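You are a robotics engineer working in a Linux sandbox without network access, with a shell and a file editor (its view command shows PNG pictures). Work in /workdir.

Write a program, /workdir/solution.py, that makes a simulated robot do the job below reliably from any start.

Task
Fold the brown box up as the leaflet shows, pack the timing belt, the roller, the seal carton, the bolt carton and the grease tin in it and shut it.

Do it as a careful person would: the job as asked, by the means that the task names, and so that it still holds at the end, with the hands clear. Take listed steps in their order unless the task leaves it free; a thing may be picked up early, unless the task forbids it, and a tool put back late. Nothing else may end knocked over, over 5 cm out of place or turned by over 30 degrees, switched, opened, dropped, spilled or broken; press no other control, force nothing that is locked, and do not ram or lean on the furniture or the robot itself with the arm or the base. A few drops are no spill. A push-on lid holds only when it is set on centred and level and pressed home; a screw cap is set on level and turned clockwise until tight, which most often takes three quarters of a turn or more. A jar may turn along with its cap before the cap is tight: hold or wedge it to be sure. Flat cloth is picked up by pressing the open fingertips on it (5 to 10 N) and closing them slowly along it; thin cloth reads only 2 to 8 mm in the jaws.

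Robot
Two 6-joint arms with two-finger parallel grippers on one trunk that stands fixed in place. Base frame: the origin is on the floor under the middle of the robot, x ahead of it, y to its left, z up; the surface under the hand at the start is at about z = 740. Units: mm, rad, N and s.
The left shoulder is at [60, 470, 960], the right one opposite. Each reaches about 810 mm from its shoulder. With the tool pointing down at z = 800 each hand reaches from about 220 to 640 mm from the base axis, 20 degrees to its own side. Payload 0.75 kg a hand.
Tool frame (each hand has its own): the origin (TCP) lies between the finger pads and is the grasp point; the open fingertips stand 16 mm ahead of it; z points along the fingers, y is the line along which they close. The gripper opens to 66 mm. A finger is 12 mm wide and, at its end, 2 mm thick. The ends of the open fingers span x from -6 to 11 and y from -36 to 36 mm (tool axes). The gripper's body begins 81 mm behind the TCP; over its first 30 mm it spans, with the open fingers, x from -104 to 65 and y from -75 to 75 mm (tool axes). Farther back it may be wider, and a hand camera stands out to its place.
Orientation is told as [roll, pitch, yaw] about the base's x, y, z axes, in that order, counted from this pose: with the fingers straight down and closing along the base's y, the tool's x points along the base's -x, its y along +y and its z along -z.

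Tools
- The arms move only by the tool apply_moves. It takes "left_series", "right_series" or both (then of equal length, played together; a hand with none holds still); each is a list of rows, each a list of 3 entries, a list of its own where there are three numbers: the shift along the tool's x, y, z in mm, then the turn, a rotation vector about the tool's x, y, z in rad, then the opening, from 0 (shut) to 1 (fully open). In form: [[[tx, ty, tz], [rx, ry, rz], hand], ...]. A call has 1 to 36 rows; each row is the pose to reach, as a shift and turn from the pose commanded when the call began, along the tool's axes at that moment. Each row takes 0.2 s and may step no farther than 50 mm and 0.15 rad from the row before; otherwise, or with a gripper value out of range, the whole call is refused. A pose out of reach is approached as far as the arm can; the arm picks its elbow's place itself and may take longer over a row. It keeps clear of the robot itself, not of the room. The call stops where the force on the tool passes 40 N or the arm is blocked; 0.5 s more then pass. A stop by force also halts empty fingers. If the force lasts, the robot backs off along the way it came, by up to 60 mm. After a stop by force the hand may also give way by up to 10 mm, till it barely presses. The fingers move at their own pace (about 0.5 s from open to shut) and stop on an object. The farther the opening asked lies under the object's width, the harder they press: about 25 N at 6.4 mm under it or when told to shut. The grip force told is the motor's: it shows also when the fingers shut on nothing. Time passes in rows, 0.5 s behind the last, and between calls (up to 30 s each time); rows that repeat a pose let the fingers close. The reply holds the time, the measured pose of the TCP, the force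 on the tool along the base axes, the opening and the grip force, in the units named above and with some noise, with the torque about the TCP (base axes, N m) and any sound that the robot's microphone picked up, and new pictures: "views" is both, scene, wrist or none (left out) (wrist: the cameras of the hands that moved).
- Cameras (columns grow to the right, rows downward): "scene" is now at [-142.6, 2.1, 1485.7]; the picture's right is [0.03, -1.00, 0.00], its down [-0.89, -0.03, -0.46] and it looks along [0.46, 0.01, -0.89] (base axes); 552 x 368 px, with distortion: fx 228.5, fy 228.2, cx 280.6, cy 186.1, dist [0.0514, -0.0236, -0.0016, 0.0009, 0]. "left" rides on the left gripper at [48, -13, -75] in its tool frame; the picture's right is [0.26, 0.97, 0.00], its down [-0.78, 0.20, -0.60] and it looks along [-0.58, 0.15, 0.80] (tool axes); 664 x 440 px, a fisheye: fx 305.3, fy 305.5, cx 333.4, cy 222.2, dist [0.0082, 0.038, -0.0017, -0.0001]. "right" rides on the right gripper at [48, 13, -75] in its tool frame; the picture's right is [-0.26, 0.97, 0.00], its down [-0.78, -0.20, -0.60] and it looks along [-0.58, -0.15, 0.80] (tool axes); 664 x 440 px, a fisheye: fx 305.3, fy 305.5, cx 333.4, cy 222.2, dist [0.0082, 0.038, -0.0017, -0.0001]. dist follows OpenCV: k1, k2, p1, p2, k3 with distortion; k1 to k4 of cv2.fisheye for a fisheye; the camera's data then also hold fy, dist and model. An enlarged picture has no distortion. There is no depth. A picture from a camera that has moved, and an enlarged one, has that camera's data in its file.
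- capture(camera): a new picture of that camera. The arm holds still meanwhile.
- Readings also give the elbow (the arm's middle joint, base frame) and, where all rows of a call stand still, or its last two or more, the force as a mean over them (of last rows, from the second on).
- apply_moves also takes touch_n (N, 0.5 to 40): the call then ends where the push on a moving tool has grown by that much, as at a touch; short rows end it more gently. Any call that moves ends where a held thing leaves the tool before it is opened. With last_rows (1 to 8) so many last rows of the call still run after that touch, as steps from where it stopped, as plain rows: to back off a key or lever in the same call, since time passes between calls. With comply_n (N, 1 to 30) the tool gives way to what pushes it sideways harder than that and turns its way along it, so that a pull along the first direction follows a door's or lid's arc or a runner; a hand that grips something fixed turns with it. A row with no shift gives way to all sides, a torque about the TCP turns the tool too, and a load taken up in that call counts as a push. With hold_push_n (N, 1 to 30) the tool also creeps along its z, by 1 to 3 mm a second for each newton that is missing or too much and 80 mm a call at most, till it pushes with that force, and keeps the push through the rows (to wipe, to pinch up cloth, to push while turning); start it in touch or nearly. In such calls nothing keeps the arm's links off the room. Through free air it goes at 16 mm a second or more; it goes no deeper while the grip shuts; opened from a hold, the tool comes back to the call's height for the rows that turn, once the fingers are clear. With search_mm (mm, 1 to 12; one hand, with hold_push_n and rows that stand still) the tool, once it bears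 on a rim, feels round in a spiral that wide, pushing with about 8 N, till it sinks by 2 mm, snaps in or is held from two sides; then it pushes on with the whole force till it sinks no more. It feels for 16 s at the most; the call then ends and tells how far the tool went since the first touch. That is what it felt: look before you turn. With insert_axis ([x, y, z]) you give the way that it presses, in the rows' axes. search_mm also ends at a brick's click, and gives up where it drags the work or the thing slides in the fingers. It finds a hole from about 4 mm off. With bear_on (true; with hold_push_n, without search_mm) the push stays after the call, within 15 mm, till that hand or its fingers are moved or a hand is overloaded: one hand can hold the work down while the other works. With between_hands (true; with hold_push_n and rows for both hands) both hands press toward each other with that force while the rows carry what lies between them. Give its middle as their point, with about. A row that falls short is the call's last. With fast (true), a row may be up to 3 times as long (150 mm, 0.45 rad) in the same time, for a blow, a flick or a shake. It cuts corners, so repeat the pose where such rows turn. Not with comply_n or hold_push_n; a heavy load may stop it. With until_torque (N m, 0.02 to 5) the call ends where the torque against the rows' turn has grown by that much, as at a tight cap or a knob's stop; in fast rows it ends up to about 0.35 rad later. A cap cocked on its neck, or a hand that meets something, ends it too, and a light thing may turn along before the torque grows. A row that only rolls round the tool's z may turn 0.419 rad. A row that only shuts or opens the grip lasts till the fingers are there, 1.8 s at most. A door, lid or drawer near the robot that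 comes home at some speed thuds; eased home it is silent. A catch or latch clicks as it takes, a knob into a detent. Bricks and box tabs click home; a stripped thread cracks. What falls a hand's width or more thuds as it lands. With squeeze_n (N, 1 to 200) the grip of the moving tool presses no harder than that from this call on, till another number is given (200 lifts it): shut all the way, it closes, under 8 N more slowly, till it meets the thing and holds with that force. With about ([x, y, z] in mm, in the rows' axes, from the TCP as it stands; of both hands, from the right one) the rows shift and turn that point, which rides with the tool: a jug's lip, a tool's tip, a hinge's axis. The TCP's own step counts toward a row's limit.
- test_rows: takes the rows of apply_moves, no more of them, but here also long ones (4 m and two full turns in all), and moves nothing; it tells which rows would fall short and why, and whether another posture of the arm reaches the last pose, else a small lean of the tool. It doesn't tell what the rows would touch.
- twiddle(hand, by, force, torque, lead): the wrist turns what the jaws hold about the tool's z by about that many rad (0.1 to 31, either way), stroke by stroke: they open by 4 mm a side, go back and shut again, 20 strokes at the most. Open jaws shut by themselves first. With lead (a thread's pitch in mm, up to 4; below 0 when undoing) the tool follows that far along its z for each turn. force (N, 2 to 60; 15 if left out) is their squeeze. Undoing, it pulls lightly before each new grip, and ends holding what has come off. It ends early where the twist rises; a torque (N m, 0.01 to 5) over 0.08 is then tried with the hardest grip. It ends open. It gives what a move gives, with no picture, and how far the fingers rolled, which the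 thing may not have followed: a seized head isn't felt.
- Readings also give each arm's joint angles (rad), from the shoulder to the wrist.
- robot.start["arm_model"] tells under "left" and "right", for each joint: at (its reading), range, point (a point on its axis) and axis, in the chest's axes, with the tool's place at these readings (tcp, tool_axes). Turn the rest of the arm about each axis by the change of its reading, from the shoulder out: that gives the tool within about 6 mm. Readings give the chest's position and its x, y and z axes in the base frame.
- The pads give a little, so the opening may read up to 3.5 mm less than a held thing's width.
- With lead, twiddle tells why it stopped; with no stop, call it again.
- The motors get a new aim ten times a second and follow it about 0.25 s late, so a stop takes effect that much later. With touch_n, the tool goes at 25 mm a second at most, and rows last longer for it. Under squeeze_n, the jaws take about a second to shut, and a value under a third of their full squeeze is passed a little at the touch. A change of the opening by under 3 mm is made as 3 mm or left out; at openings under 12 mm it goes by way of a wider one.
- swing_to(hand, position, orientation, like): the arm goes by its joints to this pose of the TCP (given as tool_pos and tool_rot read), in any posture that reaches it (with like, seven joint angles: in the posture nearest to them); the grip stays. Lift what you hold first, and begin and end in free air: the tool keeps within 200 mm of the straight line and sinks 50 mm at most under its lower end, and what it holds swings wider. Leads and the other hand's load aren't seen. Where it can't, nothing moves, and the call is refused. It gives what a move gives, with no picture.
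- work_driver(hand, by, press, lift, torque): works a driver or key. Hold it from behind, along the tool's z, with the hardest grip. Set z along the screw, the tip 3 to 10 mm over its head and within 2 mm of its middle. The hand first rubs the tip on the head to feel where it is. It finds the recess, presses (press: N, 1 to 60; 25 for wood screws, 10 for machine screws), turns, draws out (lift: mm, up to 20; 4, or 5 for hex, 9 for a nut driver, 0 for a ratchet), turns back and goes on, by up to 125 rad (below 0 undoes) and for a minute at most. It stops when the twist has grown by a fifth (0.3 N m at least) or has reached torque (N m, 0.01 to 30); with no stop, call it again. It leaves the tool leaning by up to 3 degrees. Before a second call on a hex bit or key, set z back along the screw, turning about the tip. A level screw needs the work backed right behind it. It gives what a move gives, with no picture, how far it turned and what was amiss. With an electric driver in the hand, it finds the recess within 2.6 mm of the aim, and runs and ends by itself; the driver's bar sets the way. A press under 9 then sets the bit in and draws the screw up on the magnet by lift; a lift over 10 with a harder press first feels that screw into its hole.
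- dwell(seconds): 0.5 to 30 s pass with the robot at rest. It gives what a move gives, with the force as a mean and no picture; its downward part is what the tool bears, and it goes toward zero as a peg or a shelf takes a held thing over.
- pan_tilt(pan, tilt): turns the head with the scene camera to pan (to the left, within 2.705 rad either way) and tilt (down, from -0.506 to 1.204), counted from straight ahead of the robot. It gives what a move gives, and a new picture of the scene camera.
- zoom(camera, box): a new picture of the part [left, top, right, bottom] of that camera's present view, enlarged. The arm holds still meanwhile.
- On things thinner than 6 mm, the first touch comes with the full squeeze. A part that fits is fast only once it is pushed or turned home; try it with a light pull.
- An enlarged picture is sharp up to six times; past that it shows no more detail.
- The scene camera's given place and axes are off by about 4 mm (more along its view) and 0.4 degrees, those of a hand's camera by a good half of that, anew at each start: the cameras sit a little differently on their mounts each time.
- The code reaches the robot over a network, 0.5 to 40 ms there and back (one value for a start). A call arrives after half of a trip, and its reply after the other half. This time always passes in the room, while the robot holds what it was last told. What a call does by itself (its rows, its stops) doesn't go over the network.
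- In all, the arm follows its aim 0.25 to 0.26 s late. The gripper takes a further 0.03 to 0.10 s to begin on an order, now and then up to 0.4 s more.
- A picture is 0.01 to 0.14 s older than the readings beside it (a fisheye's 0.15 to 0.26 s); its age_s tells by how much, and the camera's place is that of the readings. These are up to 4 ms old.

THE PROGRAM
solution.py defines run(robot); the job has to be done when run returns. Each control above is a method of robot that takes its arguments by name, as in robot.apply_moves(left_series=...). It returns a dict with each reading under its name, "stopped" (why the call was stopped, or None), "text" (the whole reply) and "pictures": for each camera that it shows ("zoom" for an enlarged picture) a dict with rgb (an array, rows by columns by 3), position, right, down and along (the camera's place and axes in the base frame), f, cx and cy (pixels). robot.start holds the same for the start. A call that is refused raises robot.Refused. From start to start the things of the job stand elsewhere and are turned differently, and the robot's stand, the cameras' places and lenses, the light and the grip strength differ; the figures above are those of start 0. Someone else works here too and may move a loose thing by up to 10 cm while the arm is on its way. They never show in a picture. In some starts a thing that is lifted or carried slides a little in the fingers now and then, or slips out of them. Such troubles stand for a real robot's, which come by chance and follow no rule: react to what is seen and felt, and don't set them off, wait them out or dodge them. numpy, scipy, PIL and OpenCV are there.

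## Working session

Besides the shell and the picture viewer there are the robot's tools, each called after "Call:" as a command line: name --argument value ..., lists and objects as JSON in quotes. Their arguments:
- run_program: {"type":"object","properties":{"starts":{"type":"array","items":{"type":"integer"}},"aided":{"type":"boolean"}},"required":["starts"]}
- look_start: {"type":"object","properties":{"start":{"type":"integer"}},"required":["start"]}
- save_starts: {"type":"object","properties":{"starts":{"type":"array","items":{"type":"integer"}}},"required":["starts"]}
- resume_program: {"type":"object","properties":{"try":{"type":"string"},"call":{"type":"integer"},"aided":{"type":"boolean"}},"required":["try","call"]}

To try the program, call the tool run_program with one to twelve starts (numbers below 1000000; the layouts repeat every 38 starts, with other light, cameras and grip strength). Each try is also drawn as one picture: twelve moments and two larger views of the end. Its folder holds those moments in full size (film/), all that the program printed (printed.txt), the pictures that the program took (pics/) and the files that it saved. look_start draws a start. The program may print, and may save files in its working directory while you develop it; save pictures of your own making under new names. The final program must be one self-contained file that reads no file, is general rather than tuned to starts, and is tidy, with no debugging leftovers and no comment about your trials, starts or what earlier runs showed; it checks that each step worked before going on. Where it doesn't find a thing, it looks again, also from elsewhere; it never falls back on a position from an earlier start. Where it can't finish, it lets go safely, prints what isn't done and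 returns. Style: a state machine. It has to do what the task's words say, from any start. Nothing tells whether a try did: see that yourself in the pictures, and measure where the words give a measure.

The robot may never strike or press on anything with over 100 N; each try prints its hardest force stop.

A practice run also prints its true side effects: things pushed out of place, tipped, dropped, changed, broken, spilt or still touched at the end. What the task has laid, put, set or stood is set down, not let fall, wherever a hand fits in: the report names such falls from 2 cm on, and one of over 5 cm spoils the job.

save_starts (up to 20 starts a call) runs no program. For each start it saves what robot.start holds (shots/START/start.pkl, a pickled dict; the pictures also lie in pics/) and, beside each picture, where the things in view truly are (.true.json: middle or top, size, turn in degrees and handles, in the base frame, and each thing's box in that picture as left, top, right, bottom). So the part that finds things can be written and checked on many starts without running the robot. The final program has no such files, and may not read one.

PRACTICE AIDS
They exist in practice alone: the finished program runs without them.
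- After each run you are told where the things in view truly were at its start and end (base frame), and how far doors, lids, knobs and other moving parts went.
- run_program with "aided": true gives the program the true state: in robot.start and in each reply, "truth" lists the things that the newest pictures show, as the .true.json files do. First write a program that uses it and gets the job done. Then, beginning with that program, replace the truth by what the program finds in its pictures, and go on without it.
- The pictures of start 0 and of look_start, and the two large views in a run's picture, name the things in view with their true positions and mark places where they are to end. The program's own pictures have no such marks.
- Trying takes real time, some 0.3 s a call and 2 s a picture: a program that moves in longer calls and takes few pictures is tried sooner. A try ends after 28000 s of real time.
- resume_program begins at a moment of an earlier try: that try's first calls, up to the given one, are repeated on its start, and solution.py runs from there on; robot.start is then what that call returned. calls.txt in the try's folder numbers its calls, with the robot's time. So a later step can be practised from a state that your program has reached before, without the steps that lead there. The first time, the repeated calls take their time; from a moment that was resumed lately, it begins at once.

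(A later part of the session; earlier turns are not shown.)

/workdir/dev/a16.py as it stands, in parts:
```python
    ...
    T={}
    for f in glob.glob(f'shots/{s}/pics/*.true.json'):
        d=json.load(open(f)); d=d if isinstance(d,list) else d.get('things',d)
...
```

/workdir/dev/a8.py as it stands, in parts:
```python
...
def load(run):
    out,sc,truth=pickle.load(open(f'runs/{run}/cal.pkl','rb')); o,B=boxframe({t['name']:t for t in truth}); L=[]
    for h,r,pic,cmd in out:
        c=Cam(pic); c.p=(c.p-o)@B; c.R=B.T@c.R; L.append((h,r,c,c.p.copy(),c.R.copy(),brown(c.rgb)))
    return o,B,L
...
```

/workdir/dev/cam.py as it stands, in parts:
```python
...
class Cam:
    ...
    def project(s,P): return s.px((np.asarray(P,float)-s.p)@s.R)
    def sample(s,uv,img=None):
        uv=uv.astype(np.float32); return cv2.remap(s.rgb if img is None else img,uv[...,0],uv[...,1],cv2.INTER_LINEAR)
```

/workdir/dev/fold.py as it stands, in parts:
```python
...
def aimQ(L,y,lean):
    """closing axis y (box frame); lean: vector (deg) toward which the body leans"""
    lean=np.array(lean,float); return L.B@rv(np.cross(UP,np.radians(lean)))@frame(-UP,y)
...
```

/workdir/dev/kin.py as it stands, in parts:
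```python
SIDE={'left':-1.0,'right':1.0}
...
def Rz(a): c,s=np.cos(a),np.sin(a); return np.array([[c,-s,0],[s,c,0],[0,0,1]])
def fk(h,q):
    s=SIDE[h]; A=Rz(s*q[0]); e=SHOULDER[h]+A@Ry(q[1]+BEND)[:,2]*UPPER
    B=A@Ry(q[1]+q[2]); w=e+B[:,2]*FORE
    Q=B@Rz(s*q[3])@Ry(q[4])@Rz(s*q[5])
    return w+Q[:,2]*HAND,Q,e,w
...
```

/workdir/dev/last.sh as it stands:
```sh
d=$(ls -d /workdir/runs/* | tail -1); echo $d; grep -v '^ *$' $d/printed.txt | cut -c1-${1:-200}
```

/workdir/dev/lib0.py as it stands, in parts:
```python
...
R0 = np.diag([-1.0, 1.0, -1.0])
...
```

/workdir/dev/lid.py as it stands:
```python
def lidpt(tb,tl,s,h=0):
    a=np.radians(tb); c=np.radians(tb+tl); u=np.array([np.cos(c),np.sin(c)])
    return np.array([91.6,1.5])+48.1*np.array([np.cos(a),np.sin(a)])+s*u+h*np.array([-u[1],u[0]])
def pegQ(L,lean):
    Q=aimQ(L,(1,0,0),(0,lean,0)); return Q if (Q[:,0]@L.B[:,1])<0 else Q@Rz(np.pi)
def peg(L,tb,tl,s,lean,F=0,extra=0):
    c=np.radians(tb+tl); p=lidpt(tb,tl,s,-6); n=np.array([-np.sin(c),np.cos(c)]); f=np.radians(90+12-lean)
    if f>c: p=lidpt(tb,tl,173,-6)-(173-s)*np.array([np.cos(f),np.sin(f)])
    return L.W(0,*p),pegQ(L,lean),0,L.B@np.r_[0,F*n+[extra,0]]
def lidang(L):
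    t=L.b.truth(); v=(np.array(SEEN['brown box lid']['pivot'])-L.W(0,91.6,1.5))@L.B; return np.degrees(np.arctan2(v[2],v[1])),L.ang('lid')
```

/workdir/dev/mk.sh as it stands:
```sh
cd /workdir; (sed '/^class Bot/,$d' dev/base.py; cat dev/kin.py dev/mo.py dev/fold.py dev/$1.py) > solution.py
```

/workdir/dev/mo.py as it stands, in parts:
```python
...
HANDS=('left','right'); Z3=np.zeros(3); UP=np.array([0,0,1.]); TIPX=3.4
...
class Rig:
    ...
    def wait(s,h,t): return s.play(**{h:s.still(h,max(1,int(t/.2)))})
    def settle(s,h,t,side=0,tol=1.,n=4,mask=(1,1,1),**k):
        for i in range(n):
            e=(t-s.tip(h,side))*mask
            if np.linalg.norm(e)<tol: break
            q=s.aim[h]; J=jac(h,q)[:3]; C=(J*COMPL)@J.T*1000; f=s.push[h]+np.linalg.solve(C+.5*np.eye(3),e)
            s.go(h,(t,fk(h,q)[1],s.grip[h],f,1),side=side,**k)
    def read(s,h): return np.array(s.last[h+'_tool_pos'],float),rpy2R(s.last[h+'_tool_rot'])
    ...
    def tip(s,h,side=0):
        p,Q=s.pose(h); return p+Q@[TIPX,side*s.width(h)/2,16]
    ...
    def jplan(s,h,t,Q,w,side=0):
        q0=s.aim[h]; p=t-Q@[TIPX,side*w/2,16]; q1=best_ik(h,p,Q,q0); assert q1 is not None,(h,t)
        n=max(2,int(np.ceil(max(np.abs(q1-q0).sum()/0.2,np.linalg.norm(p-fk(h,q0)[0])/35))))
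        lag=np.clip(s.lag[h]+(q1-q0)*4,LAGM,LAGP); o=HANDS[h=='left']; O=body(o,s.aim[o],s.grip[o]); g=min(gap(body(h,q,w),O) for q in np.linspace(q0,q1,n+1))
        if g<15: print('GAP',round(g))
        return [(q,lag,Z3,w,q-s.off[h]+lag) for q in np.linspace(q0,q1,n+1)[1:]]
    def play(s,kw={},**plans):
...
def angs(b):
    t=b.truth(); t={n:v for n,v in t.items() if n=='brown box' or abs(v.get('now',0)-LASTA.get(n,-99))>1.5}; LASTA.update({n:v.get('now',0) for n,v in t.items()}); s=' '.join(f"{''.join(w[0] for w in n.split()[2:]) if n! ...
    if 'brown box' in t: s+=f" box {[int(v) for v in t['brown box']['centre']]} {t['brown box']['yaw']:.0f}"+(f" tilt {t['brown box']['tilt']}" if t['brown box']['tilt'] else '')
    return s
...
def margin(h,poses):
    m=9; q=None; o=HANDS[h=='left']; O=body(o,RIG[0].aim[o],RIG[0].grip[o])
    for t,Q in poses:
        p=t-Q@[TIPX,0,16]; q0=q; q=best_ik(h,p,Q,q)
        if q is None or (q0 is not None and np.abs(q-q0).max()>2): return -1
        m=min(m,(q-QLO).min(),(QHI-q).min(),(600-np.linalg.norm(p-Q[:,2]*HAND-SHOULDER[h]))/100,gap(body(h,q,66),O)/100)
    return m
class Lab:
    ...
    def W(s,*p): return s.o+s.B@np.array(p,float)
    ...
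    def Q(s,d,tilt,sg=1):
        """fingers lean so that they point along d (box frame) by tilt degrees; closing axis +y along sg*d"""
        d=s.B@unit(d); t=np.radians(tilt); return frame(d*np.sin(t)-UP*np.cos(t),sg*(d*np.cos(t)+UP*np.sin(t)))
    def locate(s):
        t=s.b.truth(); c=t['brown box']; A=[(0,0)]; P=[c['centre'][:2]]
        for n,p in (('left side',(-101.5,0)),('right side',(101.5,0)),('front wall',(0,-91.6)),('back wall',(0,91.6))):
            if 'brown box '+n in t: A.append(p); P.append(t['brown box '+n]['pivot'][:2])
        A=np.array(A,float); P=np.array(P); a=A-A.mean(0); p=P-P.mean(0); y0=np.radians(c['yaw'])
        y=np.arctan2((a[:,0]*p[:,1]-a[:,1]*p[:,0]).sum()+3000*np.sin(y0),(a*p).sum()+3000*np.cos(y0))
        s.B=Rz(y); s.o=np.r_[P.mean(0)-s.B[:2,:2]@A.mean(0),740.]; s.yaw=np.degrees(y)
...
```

```bash
cd /workdir; sh dev/last.sh 200
```

```text
/workdir/runs/068_start3
restored 2.0 /workdir/runs/066_start3/st.pkl
58.17429893399683 -0.25626990488110046
GAP -14
near [90. 76.] [-1.3  6.8  0.6] [-0.5 -6.7 -0.1] A [  -0.4 -100.3  106.5] B [  0.6 -42.7 106.6] bw=90 fw=89 iw=91 llw=89 l=76 flap=54 rlw=88 rs=90 wt=88 box [357, -44, 741] 0
on [90. 76.] [-1.1  4.8 -6.2] [ 4.5 -1.7  7.5] A [  1.3 -93.4  98.4] B [  2.3 -36.2 102.9]  box [357, -44, 741] 0
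backstop [86. 74.] [-2.5  4.5  1.7] [-0.1  0.2  1.5] A [ -7.8 -88.1  96.5] B [ -9.4 -29.5 101.2] bw=86 lbe=89 l=74 rbe=89 box [357, -43, 741] 0
60 [90. 72.] [-2.3  7.3  1.9] [ 2.2  0.1 -0.2] A [ -8.1 -85.2  85.6] B [ -9.6 -32.4  96.7] bw=90 l=72 flap=80 box [357, -43, 741] 0
75 [90. 73.] [-2.   8.2  1.5] [ 2.8 -2.  -0.5] A [ -8.1 -82.2  79.8] B [ -9.6 -33.   96. ] flap=91 box [357, -43, 741] 0
90 [89. 75.] [-2.4  7.8  1.4] [ 2.9 -0.9 -0.4] A [ -8.4 -75.8  76.1] B [ -9.4 -34.5  95.6] l=75 flap=108 box [357, -43, 741] 0
104 [89. 76.] [-1.6  7.3  0.5] [ 1.7 -3.3 -0.6] A [ -8.4 -70.3  73.9] B [ -9.3 -35.2  95. ] flap=123 box [357, -43, 741] 0
in [89. 79.] [-1.2  7.5  1.8] [ 0.3 -3.8  2.5] A [ -8.4 -70.9  64.7] B [ -9.5 -36.5  86.8] l=79 box [357, -43, 741] 0
in [89. 80.] [-1.3  6.1  1.7] [-3.4 -6.9  1.3] A [ -8.3 -72.8  61.5] B [ -9.  -38.6  79.2] flap=119 box [357, -43, 741] 0
open [93. 74.] [-1.7  3.4  0.6] [2.5 4.2 2.4] A [ -9.1 -88.7  52.6] B [-11.  -30.5  83.5] l=74 flap=91 box [356, -47, 741] 0
84 [97. 81.] [-2.2  2.2  0.8] [-2.5 -2.1  0.7] A [  -8.7 -110.7   58.5] B [-10.3 -46.   70.8] l=81 flap=67 box [356, -49, 741] 0
88 [97. 85.] [-1.   2.   0.6] [-0.8  0.3  4.2] A [  -8.3 -112.    48.5] B [ -9.8 -47.1  60.9] l=85 flap=45 box [356, -49, 741] 0
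90 [97. 86.] [-1.1  2.6  0.5] [-1.8 -2.4 16.7] A [  -7.9 -111.6   46. ] B [ -9.6 -47.2  58.3] flap=36 box [356, -49, 741] 0
90 [97. 86.] [-1.2  2.7  1.1] [-1.7 -1.1 16.1] A [  -7.8 -111.5   45.9] B [ -9.6 -47.1  58.4]  box [356, -49, 741] 0
right off [97. 62.] [-2.   2.4  0.1] [-0.3 -0.1 -3. ] A [  -8.8 -111.5  108.1] B [ -9.  -46.8 119.8] l=62 flap=54 box [356, -49, 741] 0
left off [93. 66.] [ 2.6 -1.9 -1.7] [ 1.1  0.3 -2.6] A [  -8.8 -111.   108.7] B [ -9.  -46.3 120.5] bw=87 l=66 box [356, -49, 741] 0
0 [92. 66.] [ 2.2 -2.5 -1.3] [ 0.8  0.5 -0.9] A [  -7.8 -110.   110.7] B [ -8.1 -45.3 122.7]  box [356, -49, 741] 0
1 [91. 66.] [ 1.3 -1.5 -1.8] [ 1.2  2.2 -1. ] A [  -7.6 -109.5  112.5] B [ -7.9 -44.8 124.6] bw=85 box [356, -49, 741] 0
2 [91. 66.] [ 1.  -1.5 -0.8] [1.  1.1 0.1] A [  -7.4 -108.8  113.4] B [ -7.9 -44.2 125.7]  box [356, -49, 741] 0
```

```bash
cd /workdir; cat > dev/e40.py <<'E'
exec(open('/workdir/dev/lid.py').read())
def run(robot):
    L=Lab(robot); b=L.b; W=L.W; L.locate(); h='left'; g='right'
    def sh(t): print(t,np.round(lidang(L)),np.array(b.last[h+'_ft_force']),np.array(b.last['right_ft_force']),'A',(b.tip(g,-sg)-L.o)@L.B,'B',(b.tip(g,sg)-L.o)@L.B,angs(b))
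    sg=1; w=48
    def flap(tl,ph,r=28):
        a=np.radians(90+tl+ph); u=np.array([np.cos(a),np.sin(a)]); n=np.array([u[1],-u[0]]); return lidpt(90,tl,173)+r*u+2*n
    def strad(tl,A,F=0,P=1):
        S=np.linspace(173,100,300); B=min((lidpt(90,tl,s,-2.5) for s in S),key=lambda B:abs(np.linalg.norm(B-A)-w)+1e3*(B[0]<A[0])); v=B-A; lean=np.degrees(np.arctan2(v[1],v[0]))
        return W(0,*B),aimQ(L,(0,sg,0),(0,-lean,0)),w,f+L.B@[0,F,-P]
    b.go(h,peg(L,90,70,70,48,2),step=10); sh('back')
    f=Z3; t,Q,w,F=strad(72,flap(72,48)); print(w,margin(g,[(t,Q)]))
    b.play(right=b.jplan(g,t+UP*50,Q,w,sg)); b.go(g,(t+UP*12,Q,w,Z3),side=sg); b.settle(g,t+UP*12,sg); f=b.push[g]; sh('near')
    b.go(g,(t,Q,w,f-UP),side=sg,step=5); sh('on')
    t=b.tip(h); Q=pegQ(L,45); b.go(h,(t+UP*10,Q,0,Z3),(W(0,108,75),Q,0,Z3),(W(0,104,38),Q,0,Z3)); b.settle(h,W(0,104,38)); b.go(h,(W(0,97.5,38),Q,0,b.push[h]+[0,-1,0],3)); sh('backstop')
    b.go(h,(W(0,97.5,38),Q,0,L.B@[0,-2.5,0],2))
    def go(tl,A,F,P=1):
        nonlocal f
        e=strad(tl,np.array(A),F,P); b.go(g,e,side=sg,step=5,turn=.04); sh(np.round(np.r_[tl,A])); d=e[0]-b.tip(g,sg); print('   err',d@L.B); f=f+d/[4,4,2.5]
    for ph in (60,80,103): go(72,flap(72,ph),2)
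    go(76,flap(76,103,26),2); go(80,(-79,60),2); go(83,(-85,59),0); go(87,(-89,56),0,2); go(90,(-89,52),0,4); go(90,(-89,52),0,6)
    t=b.tip(g,sg); b.go(g,(t+UP*80,fk(g,b.aim[g])[1],w,Z3),side=sg); sh('right off')
    t=b.tip(h); b.go(h,(t+[0,30,10],pegQ(L,45),0,Z3),step=5); sh('left off')
    for k in range(3): b.wait(h,7); sh(k)
    print(' '*2000)
E
sh dev/mk.sh e40
```

```text
(no output)
```

Call:
resume_program --try "066_start3" --call 510 --aided true

```text
start 3: the program ran to its end; ended at 941 s after 27 calls; force stops 0; side effects: none; picture: runs/069_start3/film.png
truly, at the start (base frame, mm): brown box middle [471.0, -46.0, 741.0], turned -5.0 degrees; timing belt middle [647.0, -276.0, 753.0], turned -160.0 degrees; brown box inside top [471.0, -44.0, 743.0], turned -5.0 degrees; roller middle [495.0, -353.0, 753.0], turned -121.0 degrees; seal carton middle [696.0, 361.0, 751.0], turned 65.0 degrees; bolt carton middle [570.0, 406.0, 752.0], turned -100.0 degrees; grease tin middle [358.0, 323.0, 752.0], turned 149.0 degrees; brown box left front ear middle [336.0, -152.0, 741.0], turned to -0.0 degrees (shut 90.0, open 0.0); brown box left side middle [346.0, -35.0, 741.0], turned to 0.0 degrees (shut 90.0, open 0.0); brown box left back ear middle [355.0, 80.0, 741.0], turned to 0.0 degrees (shut 90.0, open 0.0); brown box left lid wing middle [375.0, 193.0, 741.0], turned to 0.0 degrees (shut 90.0, open 0.0); brown box front wall middle [461.0, -161.0, 741.0], turned to -0.0 degrees (shut 90.0, open 0.0); brown box wall top middle [459.0, -188.0, 741.0], turned to -0.0 degrees (shut 90.0, open 0.0); brown box inner wall middle [456.0, -215.0, 741.0], turned to 0.0 degrees (shut 90.0, open 0.0); brown box back wall middle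 [480.0, 70.0, 741.0], turned to -0.0 degrees (shut 90.0, open 0.0); brown box lid middle [490.0, 180.0, 741.0], turned to 0.0 degrees (shut 90.0, open 0.0)
truly, at the end (base frame, mm): brown box inside top [357.0, -43.0, 743.0], turned 0.0 degrees; grease tin middle [357.0, 319.0, 752.0], turned 143.0 degrees; brown box back wall middle [357.0, 48.0, 766.0], turned to 88.7 degrees (shut 90.0, open 0.0); brown box left back ear middle [282.0, 44.0, 766.0], turned to 89.5 degrees (shut 90.0, open 0.0); brown box wall top middle [357.0, -133.0, 790.0], turned to 88.0 degrees (shut 90.0, open 0.0); brown box lid middle [357.0, -38.0, 790.0], turned to 91.1 degrees (shut 90.0, open 0.0); brown box lid flap middle [357.0, -125.0, 770.0], turned to 88.7 degrees (shut 90.0, open 0.0); brown box inner wall middle [357.0, -129.0, 766.0], turned to 91.2 degrees (shut 90.0, open 0.0); brown box front wall middle [357.0, -136.0, 766.0], turned to 89.4 degrees (shut 90.0, open 0.0); brown box right lid wing middle [454.0, -42.0, 771.0], turned to 87.9 degrees (shut 90.0, open 0.0); brown box left lid wing middle [259.0, -41.0, 771.0], turned to 89.1 degrees (shut 90.0, open 0.0); brown box right side middle [458.0, -44.0, 766.0], turned to 89.5 degrees (shut 90.0, open 0.0); brown box left side middle [255.0, -44.0, 766.0], turned to 89.1 degrees (shut 90.0, open 0.0); box leaflet middle [766.0, 25.0, 873.0], turned -87.0 degrees
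truly, parts that move: brown box left front ear turns from 90 (shut) to 0 (open) degrees: -0 at the start, -0 to -0 on the way, -0 at the end; brown box left side turns from 90 (shut) to 0 (open) degrees: 0 at the start, 0 to 89.1 on the way, 89.1 at the end; brown box left back ear turns from 90 (shut) to 0 (open) degrees: 0 at the start, 0 to 90 on the way, 89.5 at the end; brown box left lid wing turns from 90 (shut) to 0 (open) degrees: 0 at the start, 0 to 89.3 on the way, 89.1 at the end; brown box front wall turns from 90 (shut) to 0 (open) degrees: -0 at the start, -0 to 89.4 on the way, 89.4 at the end; brown box wall top turns from 90 (shut) to 0 (open) degrees: -0 at the start, -0 to 88.2 on the way, 88 at the end; brown box inner wall turns from 90 (shut) to 0 (open) degrees: 0 at the start, 0 to 91.2 on the way, 91.2 at the end; brown box back wall turns from 90 (shut) to 0 (open) degrees: -0 at the start, -0 to 90.5 on the way, 88.7 at the end
2.3]  box [357, -44, 741] 0
left off [90. 91.] [ 2.2 -1.8 -2.9] [ 0.6  0.6 -2.4] A [ -1.  -87.3 133.3] B [ -0.9 -39.7 133.5] l=91 flap=89 box [357, -44, 741] 0
0 [90. 91.] [ 2.  -1.8 -2.1] [ 0.5  0.8 -0.8] A [ -0.4 -86.5 135.5] B [ -0.4 -38.9 135.9]  box [357, -44, 741] 0
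1 [90. 91.] [ 0.4 -1.5 -2.6] [ 1.2  0.2 -1. ] A [  0.3 -85.9 137.4] B [  0.2 -38.3 137.8]  box [357, -44, 741] 0
2 [90. 91.] [ 1.  -0.3 -0.8] [ 1.1  1.3 -0.2] A [  0.4 -85.6 138.5] B [  0.4 -38.  139.1]  box [357, -44, 741] 0
```

```bash
cd /workdir; sh dev/last.sh 200
```

```text
/workdir/runs/069_start3
restored 2.0 /workdir/runs/066_start3/st.pkl
back [85. 75.] [ 3.1 -3.  -1.1] [ 0.1 -0.4 -0.4] A [ -58.9 -390.5  242.2] B [ -59.3 -324.9  243.1] bw=85 lbe=89 llw=89 ls=89 l=75 flap=54 rbe=89 rlw=88 rs=90 box [357, -43, 741] 0
48 0.42290333800561825
near [85. 75.] [ 1.  -2.8 -0.5] [-0.8 -0.2 -0.1] A [  0.  -98.4 101.2] B [  0.  -51.4 109. ] fw=89 iw=91 wt=88 box [357, -43, 741] 0
on [85. 76.] [ 1.9 -2.8 -1.3] [0.7 0.4 2.5] A [  0.8 -97.5  91.9] B [  0.9 -50.6  99.8]  box [357, -43, 741] 0
backstop [89. 73.] [-2.1  3.3  0.7] [0.1 0.7 1.4] A [  0.4 -98.6  90.2] B [  0.5 -51.7  98.1] bw=89 l=73 box [357, -43, 741] 0
[ 72. -95.  86.] [90. 71.] [-1.7  5.1  0.7] [ 3.7  1.6 -0.2] A [  0.9 -94.7  86.7] B [  0.9 -48.3  98.7] l=71 flap=61 box [357, -43, 741] 0
   err [-0.9 -0.4 -0.9]
[ 72. -88.  79.] [90. 72.] [-1.1  4.4  1.3] [3.3 0.4 0.4] A [  0.6 -89.3  79.9] B [  0.4 -44.1  96.4] flap=78 box [357, -43, 741] 0
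   err [-0.4  1.2 -0.4]
[ 72. -77.  75.] [90. 73.] [-1.   4.4  1.5] [-3.6 -6.3  2. ] A [  0.7 -81.3  73.7] B [  0.9 -36.2  90.6] l=73 flap=96 box [357, -43, 741] 0
   err [-0.9  3.8  1.9]
[ 76. -79.  65.] [89. 76.] [-0.9  4.4  1.4] [ 0.5 -2.6  1.6] A [  0.7 -79.2  66.8] B [  0.6 -34.5  84.9] l=76 flap=102 box [357, -43, 741] 0
   err [-0.6  0.3 -1.3]
[ 80 -79  60] [87. 82.] [-1.1  4.7  1.6] [-3.4 -8.4  2.7] A [  0.8 -82.   59.8] B [  0.7 -35.5  73.8] l=82 flap=93 box [357, -43, 741] 0
   err [-0.7  2.4  0.3]
[ 83 -85  59] [87. 84.] [-0.5  3.8  0.8] [-1.3 -2.   2.2] A [ -0.1 -82.4  60.4] B [  0.  -35.8  69.8] l=84 box [357, -43, 741] 0
   err [-0.  -2.1 -1.8]
[ 87 -89  56] [90. 87.] [-1.   2.9  0.6] [-1.7 -3.   2.4] A [ -1.1 -87.4  55.7] B [ -1.1 -39.7  58.9] l=87 box [357, -44, 741] 0
   err [ 1.1 -1.4  0.1]
[ 90 -89  52] [91. 89.] [-0.6  3.   1. ] [-2.8 -3.6  5.5] A [ -1.6 -88.4  52.2] B [ -1.5 -40.8  52.4] l=89 flap=91 box [357, -44, 741] 0
   err [ 1.5 -0.4 -0.3]
[ 90 -89  52] [91. 89.] [-0.6  2.1  1.1] [-2.  -1.5  9. ] A [ -1.5 -88.4  52.3] B [ -1.4 -40.8  52.3]  box [357, -44, 741] 0
   err [ 1.4 -0.3 -0.2]
right off [91. 89.] [-0.2  2.9  0.8] [ 0.1 -0.2 -2.9] A [ -1.2 -87.7 132.3] B [ -1.1 -40.1 132.3]  box [357, -44, 741] 0
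left off [90. 91.] [ 2.2 -1.8 -2.9] [ 0.6  0.6 -2.4] A [ -1.  -87.3 133.3] B [ -0.9 -39.7 133.5] l=91 flap=89 box [357, -44, 741] 0
0 [90. 91.] [ 2.  -1.8 -2.1] [ 0.5  0.8 -0.8] A [ -0.4 -86.5 135.5] B [ -0.4 -38.9 135.9]  box [357, -44, 741] 0
1 [90. 91.] [ 0.4 -1.5 -2.6] [ 1.2  0.2 -1. ] A [  0.3 -85.9 137.4] B [  0.2 -38.3 137.8]  box [357, -44, 741] 0
2 [90. 91.] [ 1.  -0.3 -0.8] [ 1.1  1.3 -0.2] A [  0.4 -85.6 138.5] B [  0.4 -38.  139.1]  box [357, -44, 741] 0
```

```bash
cd /workdir; cat dev/cam.py dev/a8.py dev/a11.py dev/a12.py dev/a15.py; tail -n +$(grep -n '^def run' runs/020_start3/solution.py | cut -d: -f1) runs/020_start3/solution.py; ls pics | head -50
```

```text
import cv2
class Cam:
    def __init__(s,pic):
        s.rgb=pic['rgb']; s.p=np.array(pic['position'],float)
        M=np.column_stack([pic['right'],pic['down'],pic['along']]).astype(float); u,_,v=np.linalg.svd(M); s.R=u@v
        s.f=np.array([pic['f'],pic.get('fy',pic['f'])]); s.c=np.array([pic['cx'],pic['cy']])
        d=pic.get('dist'); s.k=np.zeros(5) if d is None or len(d)==0 else np.array(d,float); s.fish=len(s.k)==4
    def px(s,q):
        if s.fish:
            r=np.maximum(np.hypot(q[...,0],q[...,1]),1e-9); t=np.arctan2(r,q[...,2]); t2=t*t; k=s.k
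            m=q[...,:2]*(t*(1+t2*(k[0]+t2*(k[1]+t2*(k[2]+t2*k[3]))))/r)[...,None]
        else:
            z=np.maximum(q[...,2],1e-3); x=q[...,0]/z; y=q[...,1]/z; r2=np.minimum(x*x+y*y,3.0); k=s.k
            d=1+r2*(k[0]+r2*(k[1]+r2*k[4]))
            m=np.stack([x*d+2*k[2]*x*y+k[3]*(r2+2*x*x),y*d+k[2]*(r2+2*y*y)+2*k[3]*x*y],-1)
        return m*s.f+s.c
    def project(s,P): return s.px((np.asarray(P,float)-s.p)@s.R)
    def sample(s,uv,img=None):
        uv=uv.astype(np.float32); return cv2.remap(s.rgb if img is None else img,uv[...,0],uv[...,1],cv2.INTER_LINEAR)
exec(open('dev/base.py').read()+open('dev/kin.py').read()+open('dev/h.py').read()+open('dev/cam.py').read())
import sys
from scipy.ndimage import gaussian_filter1d
def brown(rgb):
    f=cv2.GaussianBlur(rgb.astype(np.float32),(0,0),0.6)
    return np.dstack([f[...,0]-f[...,2],f.mean(-1),f[...,0]-f[...,1]])
half=[(0,-192),(40,-192),(41,-195),(76,-195),(77,-192),(99,-192),(99,-147),(101.5,-147),None,(103,-146),(139,-146),(148,-130),(148,-88),(149.5,-88),(149.5,88),(148,88),(148,126),(139,143),(103,143),None,(99,143),(112,150),(126,166),(137,190),(137,295),(99,308),(97,312),(90,313),(80,352),(0,352)]
def segs(half):
    S=[]
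    for a,b in zip(half,half[1:]):
        if a and b: S+=[(a,b),((-b[0],b[1]),(-a[0],a[1]))]
    return np.array(S,float)
def samples(S,step=4):
    P=[];N=[];I=[]
    for i,(a,b) in enumerate(S):
        L=np.linalg.norm(b-a)
        if L<8: continue
        t=(b-a)/L; n=int((L-4)/step)+1
        for u in np.linspace(2.5,L-2.5,n): P.append(a+t*u); N.append([t[1],-t[0]]); I.append(i)
    return np.array(P),np.array(N),np.array(I)
def measure(c,F,P,N,w):
    P=np.c_[P,np.full(len(P),3.)]; N=np.c_[N,np.zeros(len(N))]
    P[:,2]=np.where(((c.p-P)*N).sum(1)>0,0,3)
    T=np.cross([0,0,1],N); uv=c.project(P); t=c.project(P+T*.5)-uv; t/=np.linalg.norm(t,axis=1)[:,None]; n=np.c_[t[:,1],-t[:,0]]
    n*=np.sign(((c.project(P+N*.5)-uv)*n).sum(1))[:,None]
    s=np.arange(-w-4,w+4.01,.5); G=uv[:,None]+n[:,None]*s[None,:,None]
    pr=c.sample(G,F); ok=(G[...,0]>1).all(1)&(G[...,0]<F.shape[1]-2).all(1)&(G[...,1]>1).all(1)&(G[...,1]<F.shape[0]-2).all(1)
    g=-gaussian_filter1d(pr[...,0],1.5,axis=1,order=1); k=np.argmax(g[:,8:-8],1)+8; r=np.arange(len(k))
    d=(g[r,k-1]-g[r,k+1])/(2*(g[r,k-1]-2*g[r,k]+g[r,k+1])-1e-9)
    i,o=pr[r,k-6],pr[r,k+6]
    ok&=(i[:,0]/i[:,1]>.3)&(o[:,0]/(o[:,1]+1)<.2)&(o[:,1]>.42*i[:,1])&(i[:,1]>50)&(np.abs(d)<1)
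    return P,n,uv+n*(s[k]+.5*np.clip(d,-1,1))[:,None],ok
def fit(c,F,P2,N2,ws=(25,25,16,10,6,4,3)):
    p0,Ra=c.p.copy(),c.R.copy(); x=np.zeros(6); piv=p0+Ra[:,2]*90
    def put(x): M=rv(x[3:]); c.R=M@Ra; c.p=piv+M@(p0-piv)+x[:3]
    for w in ws:
        P,n,m,ok=measure(c,F,P2,N2,w); P,n,m=P[ok],n[ok],m[ok]
        for it in range(3):
            def res(x): put(x); return ((c.project(P)-m)*n).sum(1)
            r=res(x); J=np.column_stack([(res(x+e)-r)/e.sum() for e in np.diag([.01]*3+[1e-4]*3)])
            wt=1/(1+(r/(w/3))**2)/(w/3)**2; pr=np.array([1/6.]*3+[1/.05]*3)**2
            H=J.T@(J*wt[:,None])+np.diag(pr); x=x-np.linalg.solve(H,J.T@(wt*r)+pr*x)
        r=res(x)
    return len(r),np.median(np.abs(r)),np.sqrt(np.diag(np.linalg.inv(H)))
def load(run):
    out,sc,truth=pickle.load(open(f'runs/{run}/cal.pkl','rb')); o,B=boxframe({t['name']:t for t in truth}); L=[]
    for h,r,pic,cmd in out:
        c=Cam(pic); c.p=(c.p-o)@B; c.R=B.T@c.R; L.append((h,r,c,c.p.copy(),c.R.copy(),brown(c.rgb)))
    return o,B,L
if __name__=='__main__':
    P2,N2,I=samples(segs(half)); S=2.5
    Y,X=np.meshgrid(np.arange(370,-210,-1/S),np.arange(160,-160,-1/S)); G=np.stack([X,Y,3+0*X],-1)
    acc=np.zeros(G.shape); ws=np.zeros(X.shape)
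    for run in ('020_start3','020_start5'):
        o,B,L=load(run)
        for h,r,c,p0,Ra,F in L:
            n,e,sd=fit(c,F,P2,N2)
            Q=B.T@rpy2R(r[h+'_tool_rot']); p=(np.array(r[h+'_tool_pos'])-o)@B; M=c.R@Ra.T
            print(h[0],n,'%.2f'%e,'tcp',c.p+M@(p-p0)-p,'rot(tool)',np.degrees(Q.T@logR(M)),'sd',sd[:3],np.degrees(sd[3:]))
            if n>80 and e<.6:
                uv=c.project(G); im=c.sample(uv).astype(float); d=G-c.p; D=np.linalg.norm(d,axis=-1)
                w=cv2.erode((im.mean(-1)>48).astype(np.uint8)|0,np.ones((3,3)))
                w=cv2.erode(cv2.morphologyEx(w,cv2.MORPH_CLOSE,np.ones((21,21))),np.ones((21,21)))*(-d[...,2]/D**2*100)**6
                acc+=im*w[...,None]; ws+=w
    im=(acc/(ws[...,None]+1e-12)).astype(np.uint8); cv2.imwrite('pics/mosaic.png',im[...,::-1])
    for a,b in segs(half): cv2.line(im,(int((370-a[1])*S),int((160-a[0])*S)),(int((370-b[1])*S),int((160-b[0])*S)),(0,255,255),1)
    cv2.imwrite('pics/m.png',im[...,::-1])
__name__='x'; exec(open('dev/a8.py').read())
from scipy.optimize import least_squares
np.seterr(all='ignore')
half=[(0,-192.3),(38.5,-192.3),None,(40.5,-195.3),(71.5,-195.3),None,(73.5,-192.3),(95.8,-192.3),(98.7,-148),None,(104.5,-148.2),(137.5,-148.2),(147.6,-128.2),(147.6,-88.2),None,(149.6,-88.2),(149.6,88.2),None,(147.6,88.2),(147.6,123.2),(138,143.2),(104.5,143.2),None,(113,153),(122,163),(130,175.5),(137,189),(137,290.5),(99,305.5),None,(93,312.7),(81,352.7),(0,352.7)]
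P2,N2,I=samples(segs(half),3); poses=np.load('dev/poses.npy'); D={}
for run,st in (('020_start3',3),('020_start5',5)):
    o,B,L=load(run); o2=np.r_[poses[st,:2],740]; B2=Rz(poses[st,2])
    for h,r,c,p0,Ra,F in L:
        n,e,sd=fit(c,F,P2,N2)
        if n<100 or e>.3: continue
        P,nn,m,ok=measure(c,F,P2,N2,3); rr=((c.project(P)-m)*nn).sum(1); ok&=np.abs(rr)<1
        q=q6(r[h+'_joint angles']); p,Q=np.array(r[h+'_tool_pos']),rpy2R(r[h+'_tool_rot'])
        D.setdefault((st,h),[]).append(dict(q=q,p=p,Q=Q,cp=Q.T@(o+B@p0-p),cR=Q.T@B@Ra,c=c,P=o2+P[ok]@B2.T,n=nn[ok],m=m[ok],tp=o2+B2@c.p,tR=B2@c.R,e=e,sd=sd))
pickle.dump({k:[{a:b for a,b in d.items() if a!='c'}|{'cam':(d['c'].f,d['c'].c,d['c'].k)} for d in v] for k,v in D.items()},open('dev/cal_obs.pkl','wb'))
exec(open('dev/base.py').read()+open('dev/kin.py').read()+open('dev/cam.py').read())
from scipy.optimize import least_squares
np.set_printoptions(precision=2)
D=pickle.load(open('dev/cal_obs.pkl','rb'))
def grav(h,q):
    s=SIDE[h]; p,Q,e,w=fk(h,q); A=Rz(s*q[0]); B=A@Ry(q[1]+q[2]); S=SHOULDER[h]
    ax=[s*A[:,2],A[:,1],A[:,1],s*B[:,2],(B@Rz(s*q[3]))[:,1],s*Q[:,2]]; at=[S,S,e,w,w,w]
    M=[((S+e)/2,.8,1),((e+w)/2,.75,2),(w+Q@[-8,0,85],.85,5)]
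    return np.array([sum(ax[j]@np.cross(c-at[j],[0,0,-9.81*m])/1000 for c,m,l in M if l>=j) for j in range(6)])
for (st,h),L in D.items():
  for mode in (0,1,2):
    def pose(d,x):
        t=grav(h,d['q']); dq=x[:6]+(x[12:18]*t if mode>0 else 0)+(x[18:24]*np.tanh(t/.03) if mode>1 else 0)
        J=jac(h,d['q'])@dq; Q=rv(J[3:])@d['Q']; p=d['p']+J[:3]*1000
        return p+Q@(d['cp']+x[6:9]),Q@rv(x[9:12])@d['cR']
    def res(x):
        r=[x[:6]/[.01,.01,.01,.03,.03,.1],x[6:9]/2,x[9:12]/.004,x[12:18]/[.01,.01,.01,.03,.03,.1],x[18:24]/.01]
        for d in L:
            c=Cam.__new__(Cam); c.f,c.c,c.k=d['cam']; c.fish=True; c.p,c.R=pose(d,x)
            r.append(((c.project(d['P'])-d['m'])*d['n']).sum(1)/5)
        return np.concatenate(r)
    s=least_squares(res,np.zeros(24)); x=s.x
    print(st,h,mode,'rms px %.2f'%(5*np.sqrt(np.mean(s.fun[24:]**2))),'off deg',np.degrees(x[:6]),'cam',x[6:9],np.degrees(x[9:12]))
    if mode: print('      flex mrad/Nm',x[12:18]*1000,'play deg',np.degrees(x[18:]))
    E=[]
    for d in L:
        p,R=pose(d,x); tip=d['cR'].T@(np.array([0,0,16])-d['cp']); E.append(np.r_[d['tp']+d['tR']@tip-p-R@tip,np.degrees(d['Q'].T@logR(d['tR']@R.T))])
    print('      tip err rms',np.sqrt(np.mean(np.square(E),0)),'med fit',np.median([d['e'] for d in L]).round(2),len(L))
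exec(open('dev/base.py').read()+open('dev/kin.py').read()+open('dev/cam.py').read())
poses=np.load('dev/poses.npy'); S=.3
Y,X=np.meshgrid(np.arange(650,-650,-1/S),np.arange(850,50,-1/S)); ims=[]
order=np.argsort(poses[:,0])
for s in order[:24]:
    r=pickle.load(open(f'shots/{s}/start.pkl','rb')); c=Cam(r['pictures']['scene'])
    im=c.sample(c.project(np.stack([X,Y,740+0*X],-1))); im=(255*(im/255.)**.7).astype(np.uint8)
    for x in (200,400,600): cv2.line(im,(0,int((850-x)*S)),(20,int((850-x)*S)),(0,255,255),1)
    for dx in (-190,230): cv2.line(im,(60,int((850-poses[s,0]-dx)*S)),(100,int((850-poses[s,0]-dx)*S)),(255,0,255),1)
    cv2.putText(im,f'{s}: {poses[s,0]:.0f} {poses[s,1]:.0f} {np.degrees(poses[s,2]):.0f}',(2,12),0,.45,(0,255,0),1); ims.append(im)
cv2.imwrite('pics/m.png',np.vstack([np.hstack(ims[i:i+4]) for i in range(0,24,4)])[...,::-1])
def run(robot):
    b=Bot(robot); o,B=boxframe(b.truth()); W=lambda *p:o+B@np.array(p,float); Z=np.zeros(3)
    rng=np.random.default_rng(1); out=[]
    park={'left':np.array([250,480,1000.]),'right':np.array([250,-480,1000.])}
    b.move(left=jway(b,'left',park['left'],R0,1),right=jway(b,'right',park['right'],R0,1),step=50,turn=0.15)
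    sc=[robot.capture(camera='scene')['pictures']['scene']]
    for h in ('right','left'):
        s=SIDE[h]; n=0
        while n<14:
            tip=W(rng.uniform(-150,100),rng.uniform(-170,0) if h=='right' else rng.uniform(60,280),rng.uniform(40,150))
            yaw=s*(0.8+rng.uniform(-1.6,1.6)); az=s*(0.8+rng.uniform(-1.2,1.2)); tl=rng.uniform(0,0.7)
            Q=rv(tl*np.array([np.sin(az),-np.cos(az),0]))@Rz(yaw)@R0
            p=attip(tip,Q,(2.5,0,16)); q=ik(h,p,Q)
            if q is None or np.any(q<QLO+.1) or np.any(q>QHI-.1) or q[4]<0.3: continue
            n+=1
            b.move(**{h:jway(b,h,p,Q,1)},step=50,turn=0.15)
            r=robot.dwell(seconds=0.5); pic=robot.capture(camera=h)['pictures'][h]
            out.append((h,{k:v for k,v in r.items() if k!='pictures'},pic,b.cmd[h]))
        b.move(**{h:jway(b,h,park[h],R0,1)},step=50,turn=0.15)
    pickle.dump((out,sc,robot.start['truth']),open('cal.pkl','wb'))
    print(' '*2000)
all.png
leaf.png
m.png
mosaic.png
```

```bash
cd /workdir; cat > dev/a15.py <<'E'
exec(open('dev/base.py').read()+open('dev/kin.py').read()+open('dev/cam.py').read())
import glob,json
poses=np.load('dev/poses.npy'); S=.3
Y,X=np.meshgrid(np.arange(750,-750,-1/S),np.arange(850,120,-1/S)); ims=[]
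order=np.argsort(poses[:,0])
for s in order[:24]:
    r=pickle.load(open(f'shots/{s}/start.pkl','rb')); c=Cam(r['pictures']['scene'])
    im=c.sample(c.project(np.stack([X,Y,740+0*X],-1))); im=(255*(im/255.)**.7).astype(np.uint8)
    for x in (200,400,600): cv2.line(im,(0,int((850-x)*S)),(20,int((850-x)*S)),(0,255,255),1)
    for y in (-600,-400,400,600): cv2.line(im,(int((750-y)*S),200),(int((750-y)*S),220),(0,255,255),1)
    cv2.putText(im,f'{s}: {poses[s,0]:.0f} {poses[s,1]:.0f} {np.degrees(poses[s,2]):.0f}',(2,12),0,.45,(0,255,0),1); ims.append(im)
    T={t['name']:t for f in glob.glob(f'shots/{s}/pics/*.true.json') for t in (lambda d:d if isinstance(d,list) else d.get('things',d))(json.load(open(f)))}
    print(s,T.get('box leaflet',{}).get('centre'),T.get('box leaflet',{}).get('yaw'),T['brown box']['foot_top_z'],r['chest position'],end=' | ')
cv2.imwrite('pics/m.png',np.vstack([np.hstack(ims[i:i+4]) for i in range(0,24,4)])[...,::-1])
E
python dev/a15.py
```

```text
20 None None [740.0, 743.0] [-0.0, -0.1, 959.9] | 5 None None [740.0, 743.0] [0.1, 0.0, 960.0] | 24 None None [740.0, 743.0] [0.0, -0.0, 959.8] | 19 None None [740.0, 743.0] [-0.1, -0.0, 960.1] | 4 None None [740.0, 743.0] [-0.1, -0.0, 960.0] | 18 None None [740.0, 743.0] [-0.1, -0.1, 960.0] | 7 None None [740.0, 743.0] [-0.1, -0.1, 959.9] | 10 None None [740.0, 743.0] [-0.1, 0.1, 960.1] | 25 None None [740.0, 743.0] [0.1, 0.0, 960.0] | 0 None None [740.0, 743.0] [0.0, -0.1, 960.0] | 14 None None [740.0, 743.0] [0.1, -0.1, 960.1] | 15 None None [740.0, 743.0] [0.1, 0.1, 960.1] | 1 None None [740.0, 743.0] [0.1, -0.1, 960.1] | 9 None None [740.0, 743.0] [0.0, -0.2, 960.0] | 21 None None [740.0, 743.0] [-0.1, 0.1, 960.0] | 8 None None [740.0, 743.0] [0.1, -0.1, 960.0] | 23 None None [740.0, 743.0] [0.0,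 0.1, 960.0] | 13 None None [740.0, 743.0] [-0.1, -0.0, 960.1] | 2 None None [740.0, 743.0] [-0.2, 0.1, 960.0] | 12 None None [740.0, 743.0] [-0.2, 0.1, 960.0] | 6 None None [740.0, 743.0] [-0.0, 0.1, 960.0] | 3 None None [740.0, 743.0] [-0.1, -0.1, 959.9] | 17 None None [740.0, 743.0] [-0.2, 0.2, 960.0] | 11 None None [740.0, 743.0] [0.2, 0.2, 959.9] | 
```

View /workdir/pics/m.png

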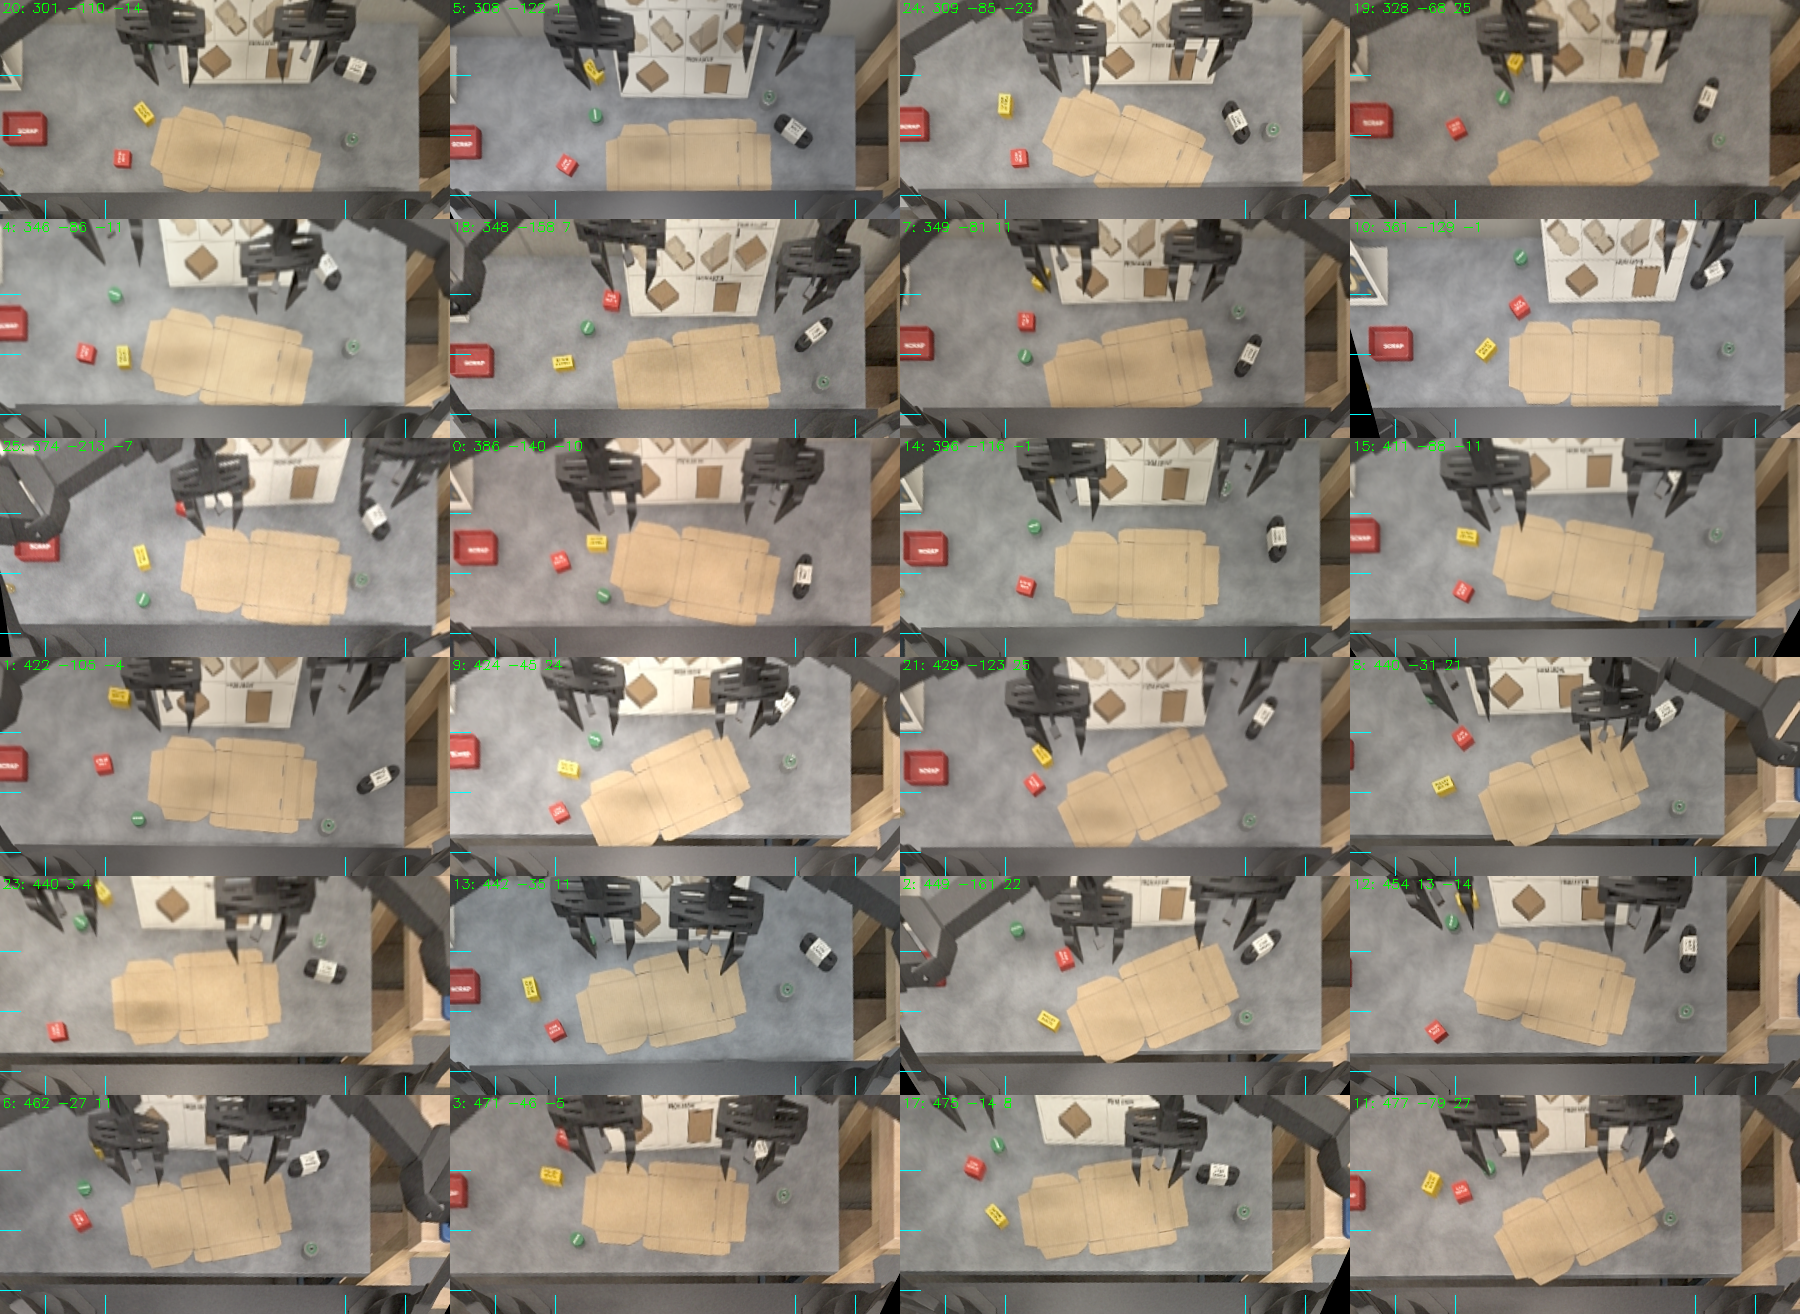

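```bash
cd /workdir; cat > dev/e41.py <<'E'
exec(open('/workdir/dev/cam.py').read())
def run(robot):
    b=Rig(robot); Q={h:Rz(SIDE[h]*0.0)@R0 for h in HANDS}
    b.play(**{h:b.jplan(h,np.array([270,-SIDE[h]*560,1010.]),Q[h],66) for h in HANDS})
    pic=robot.capture(camera='scene')['pictures']['scene']; c=Cam(pic); out=[pic]
    for xs,ys in (((200,800),(120,620)),((160,720),(-400,380)),((200,800),(-620,-180))):
        uv=c.project([[x,y,z] for x in xs for y in ys for z in (740,770)]); box=np.r_[np.maximum(uv.min(0),0),np.minimum(uv.max(0),[552,368])]
        z=robot.zoom(camera='scene',box=[int(v) for v in box]); out.append(z['pictures']['zoom']); print(box,out[-1]['rgb'].shape,out[-1]['f'])
    pickle.dump((out,robot.start['truth'],z.get('truth')),open('sv.pkl','wb'))
    print(' '*2000)
E
sh dev/mk.sh e41
```

```text
(no output)
```

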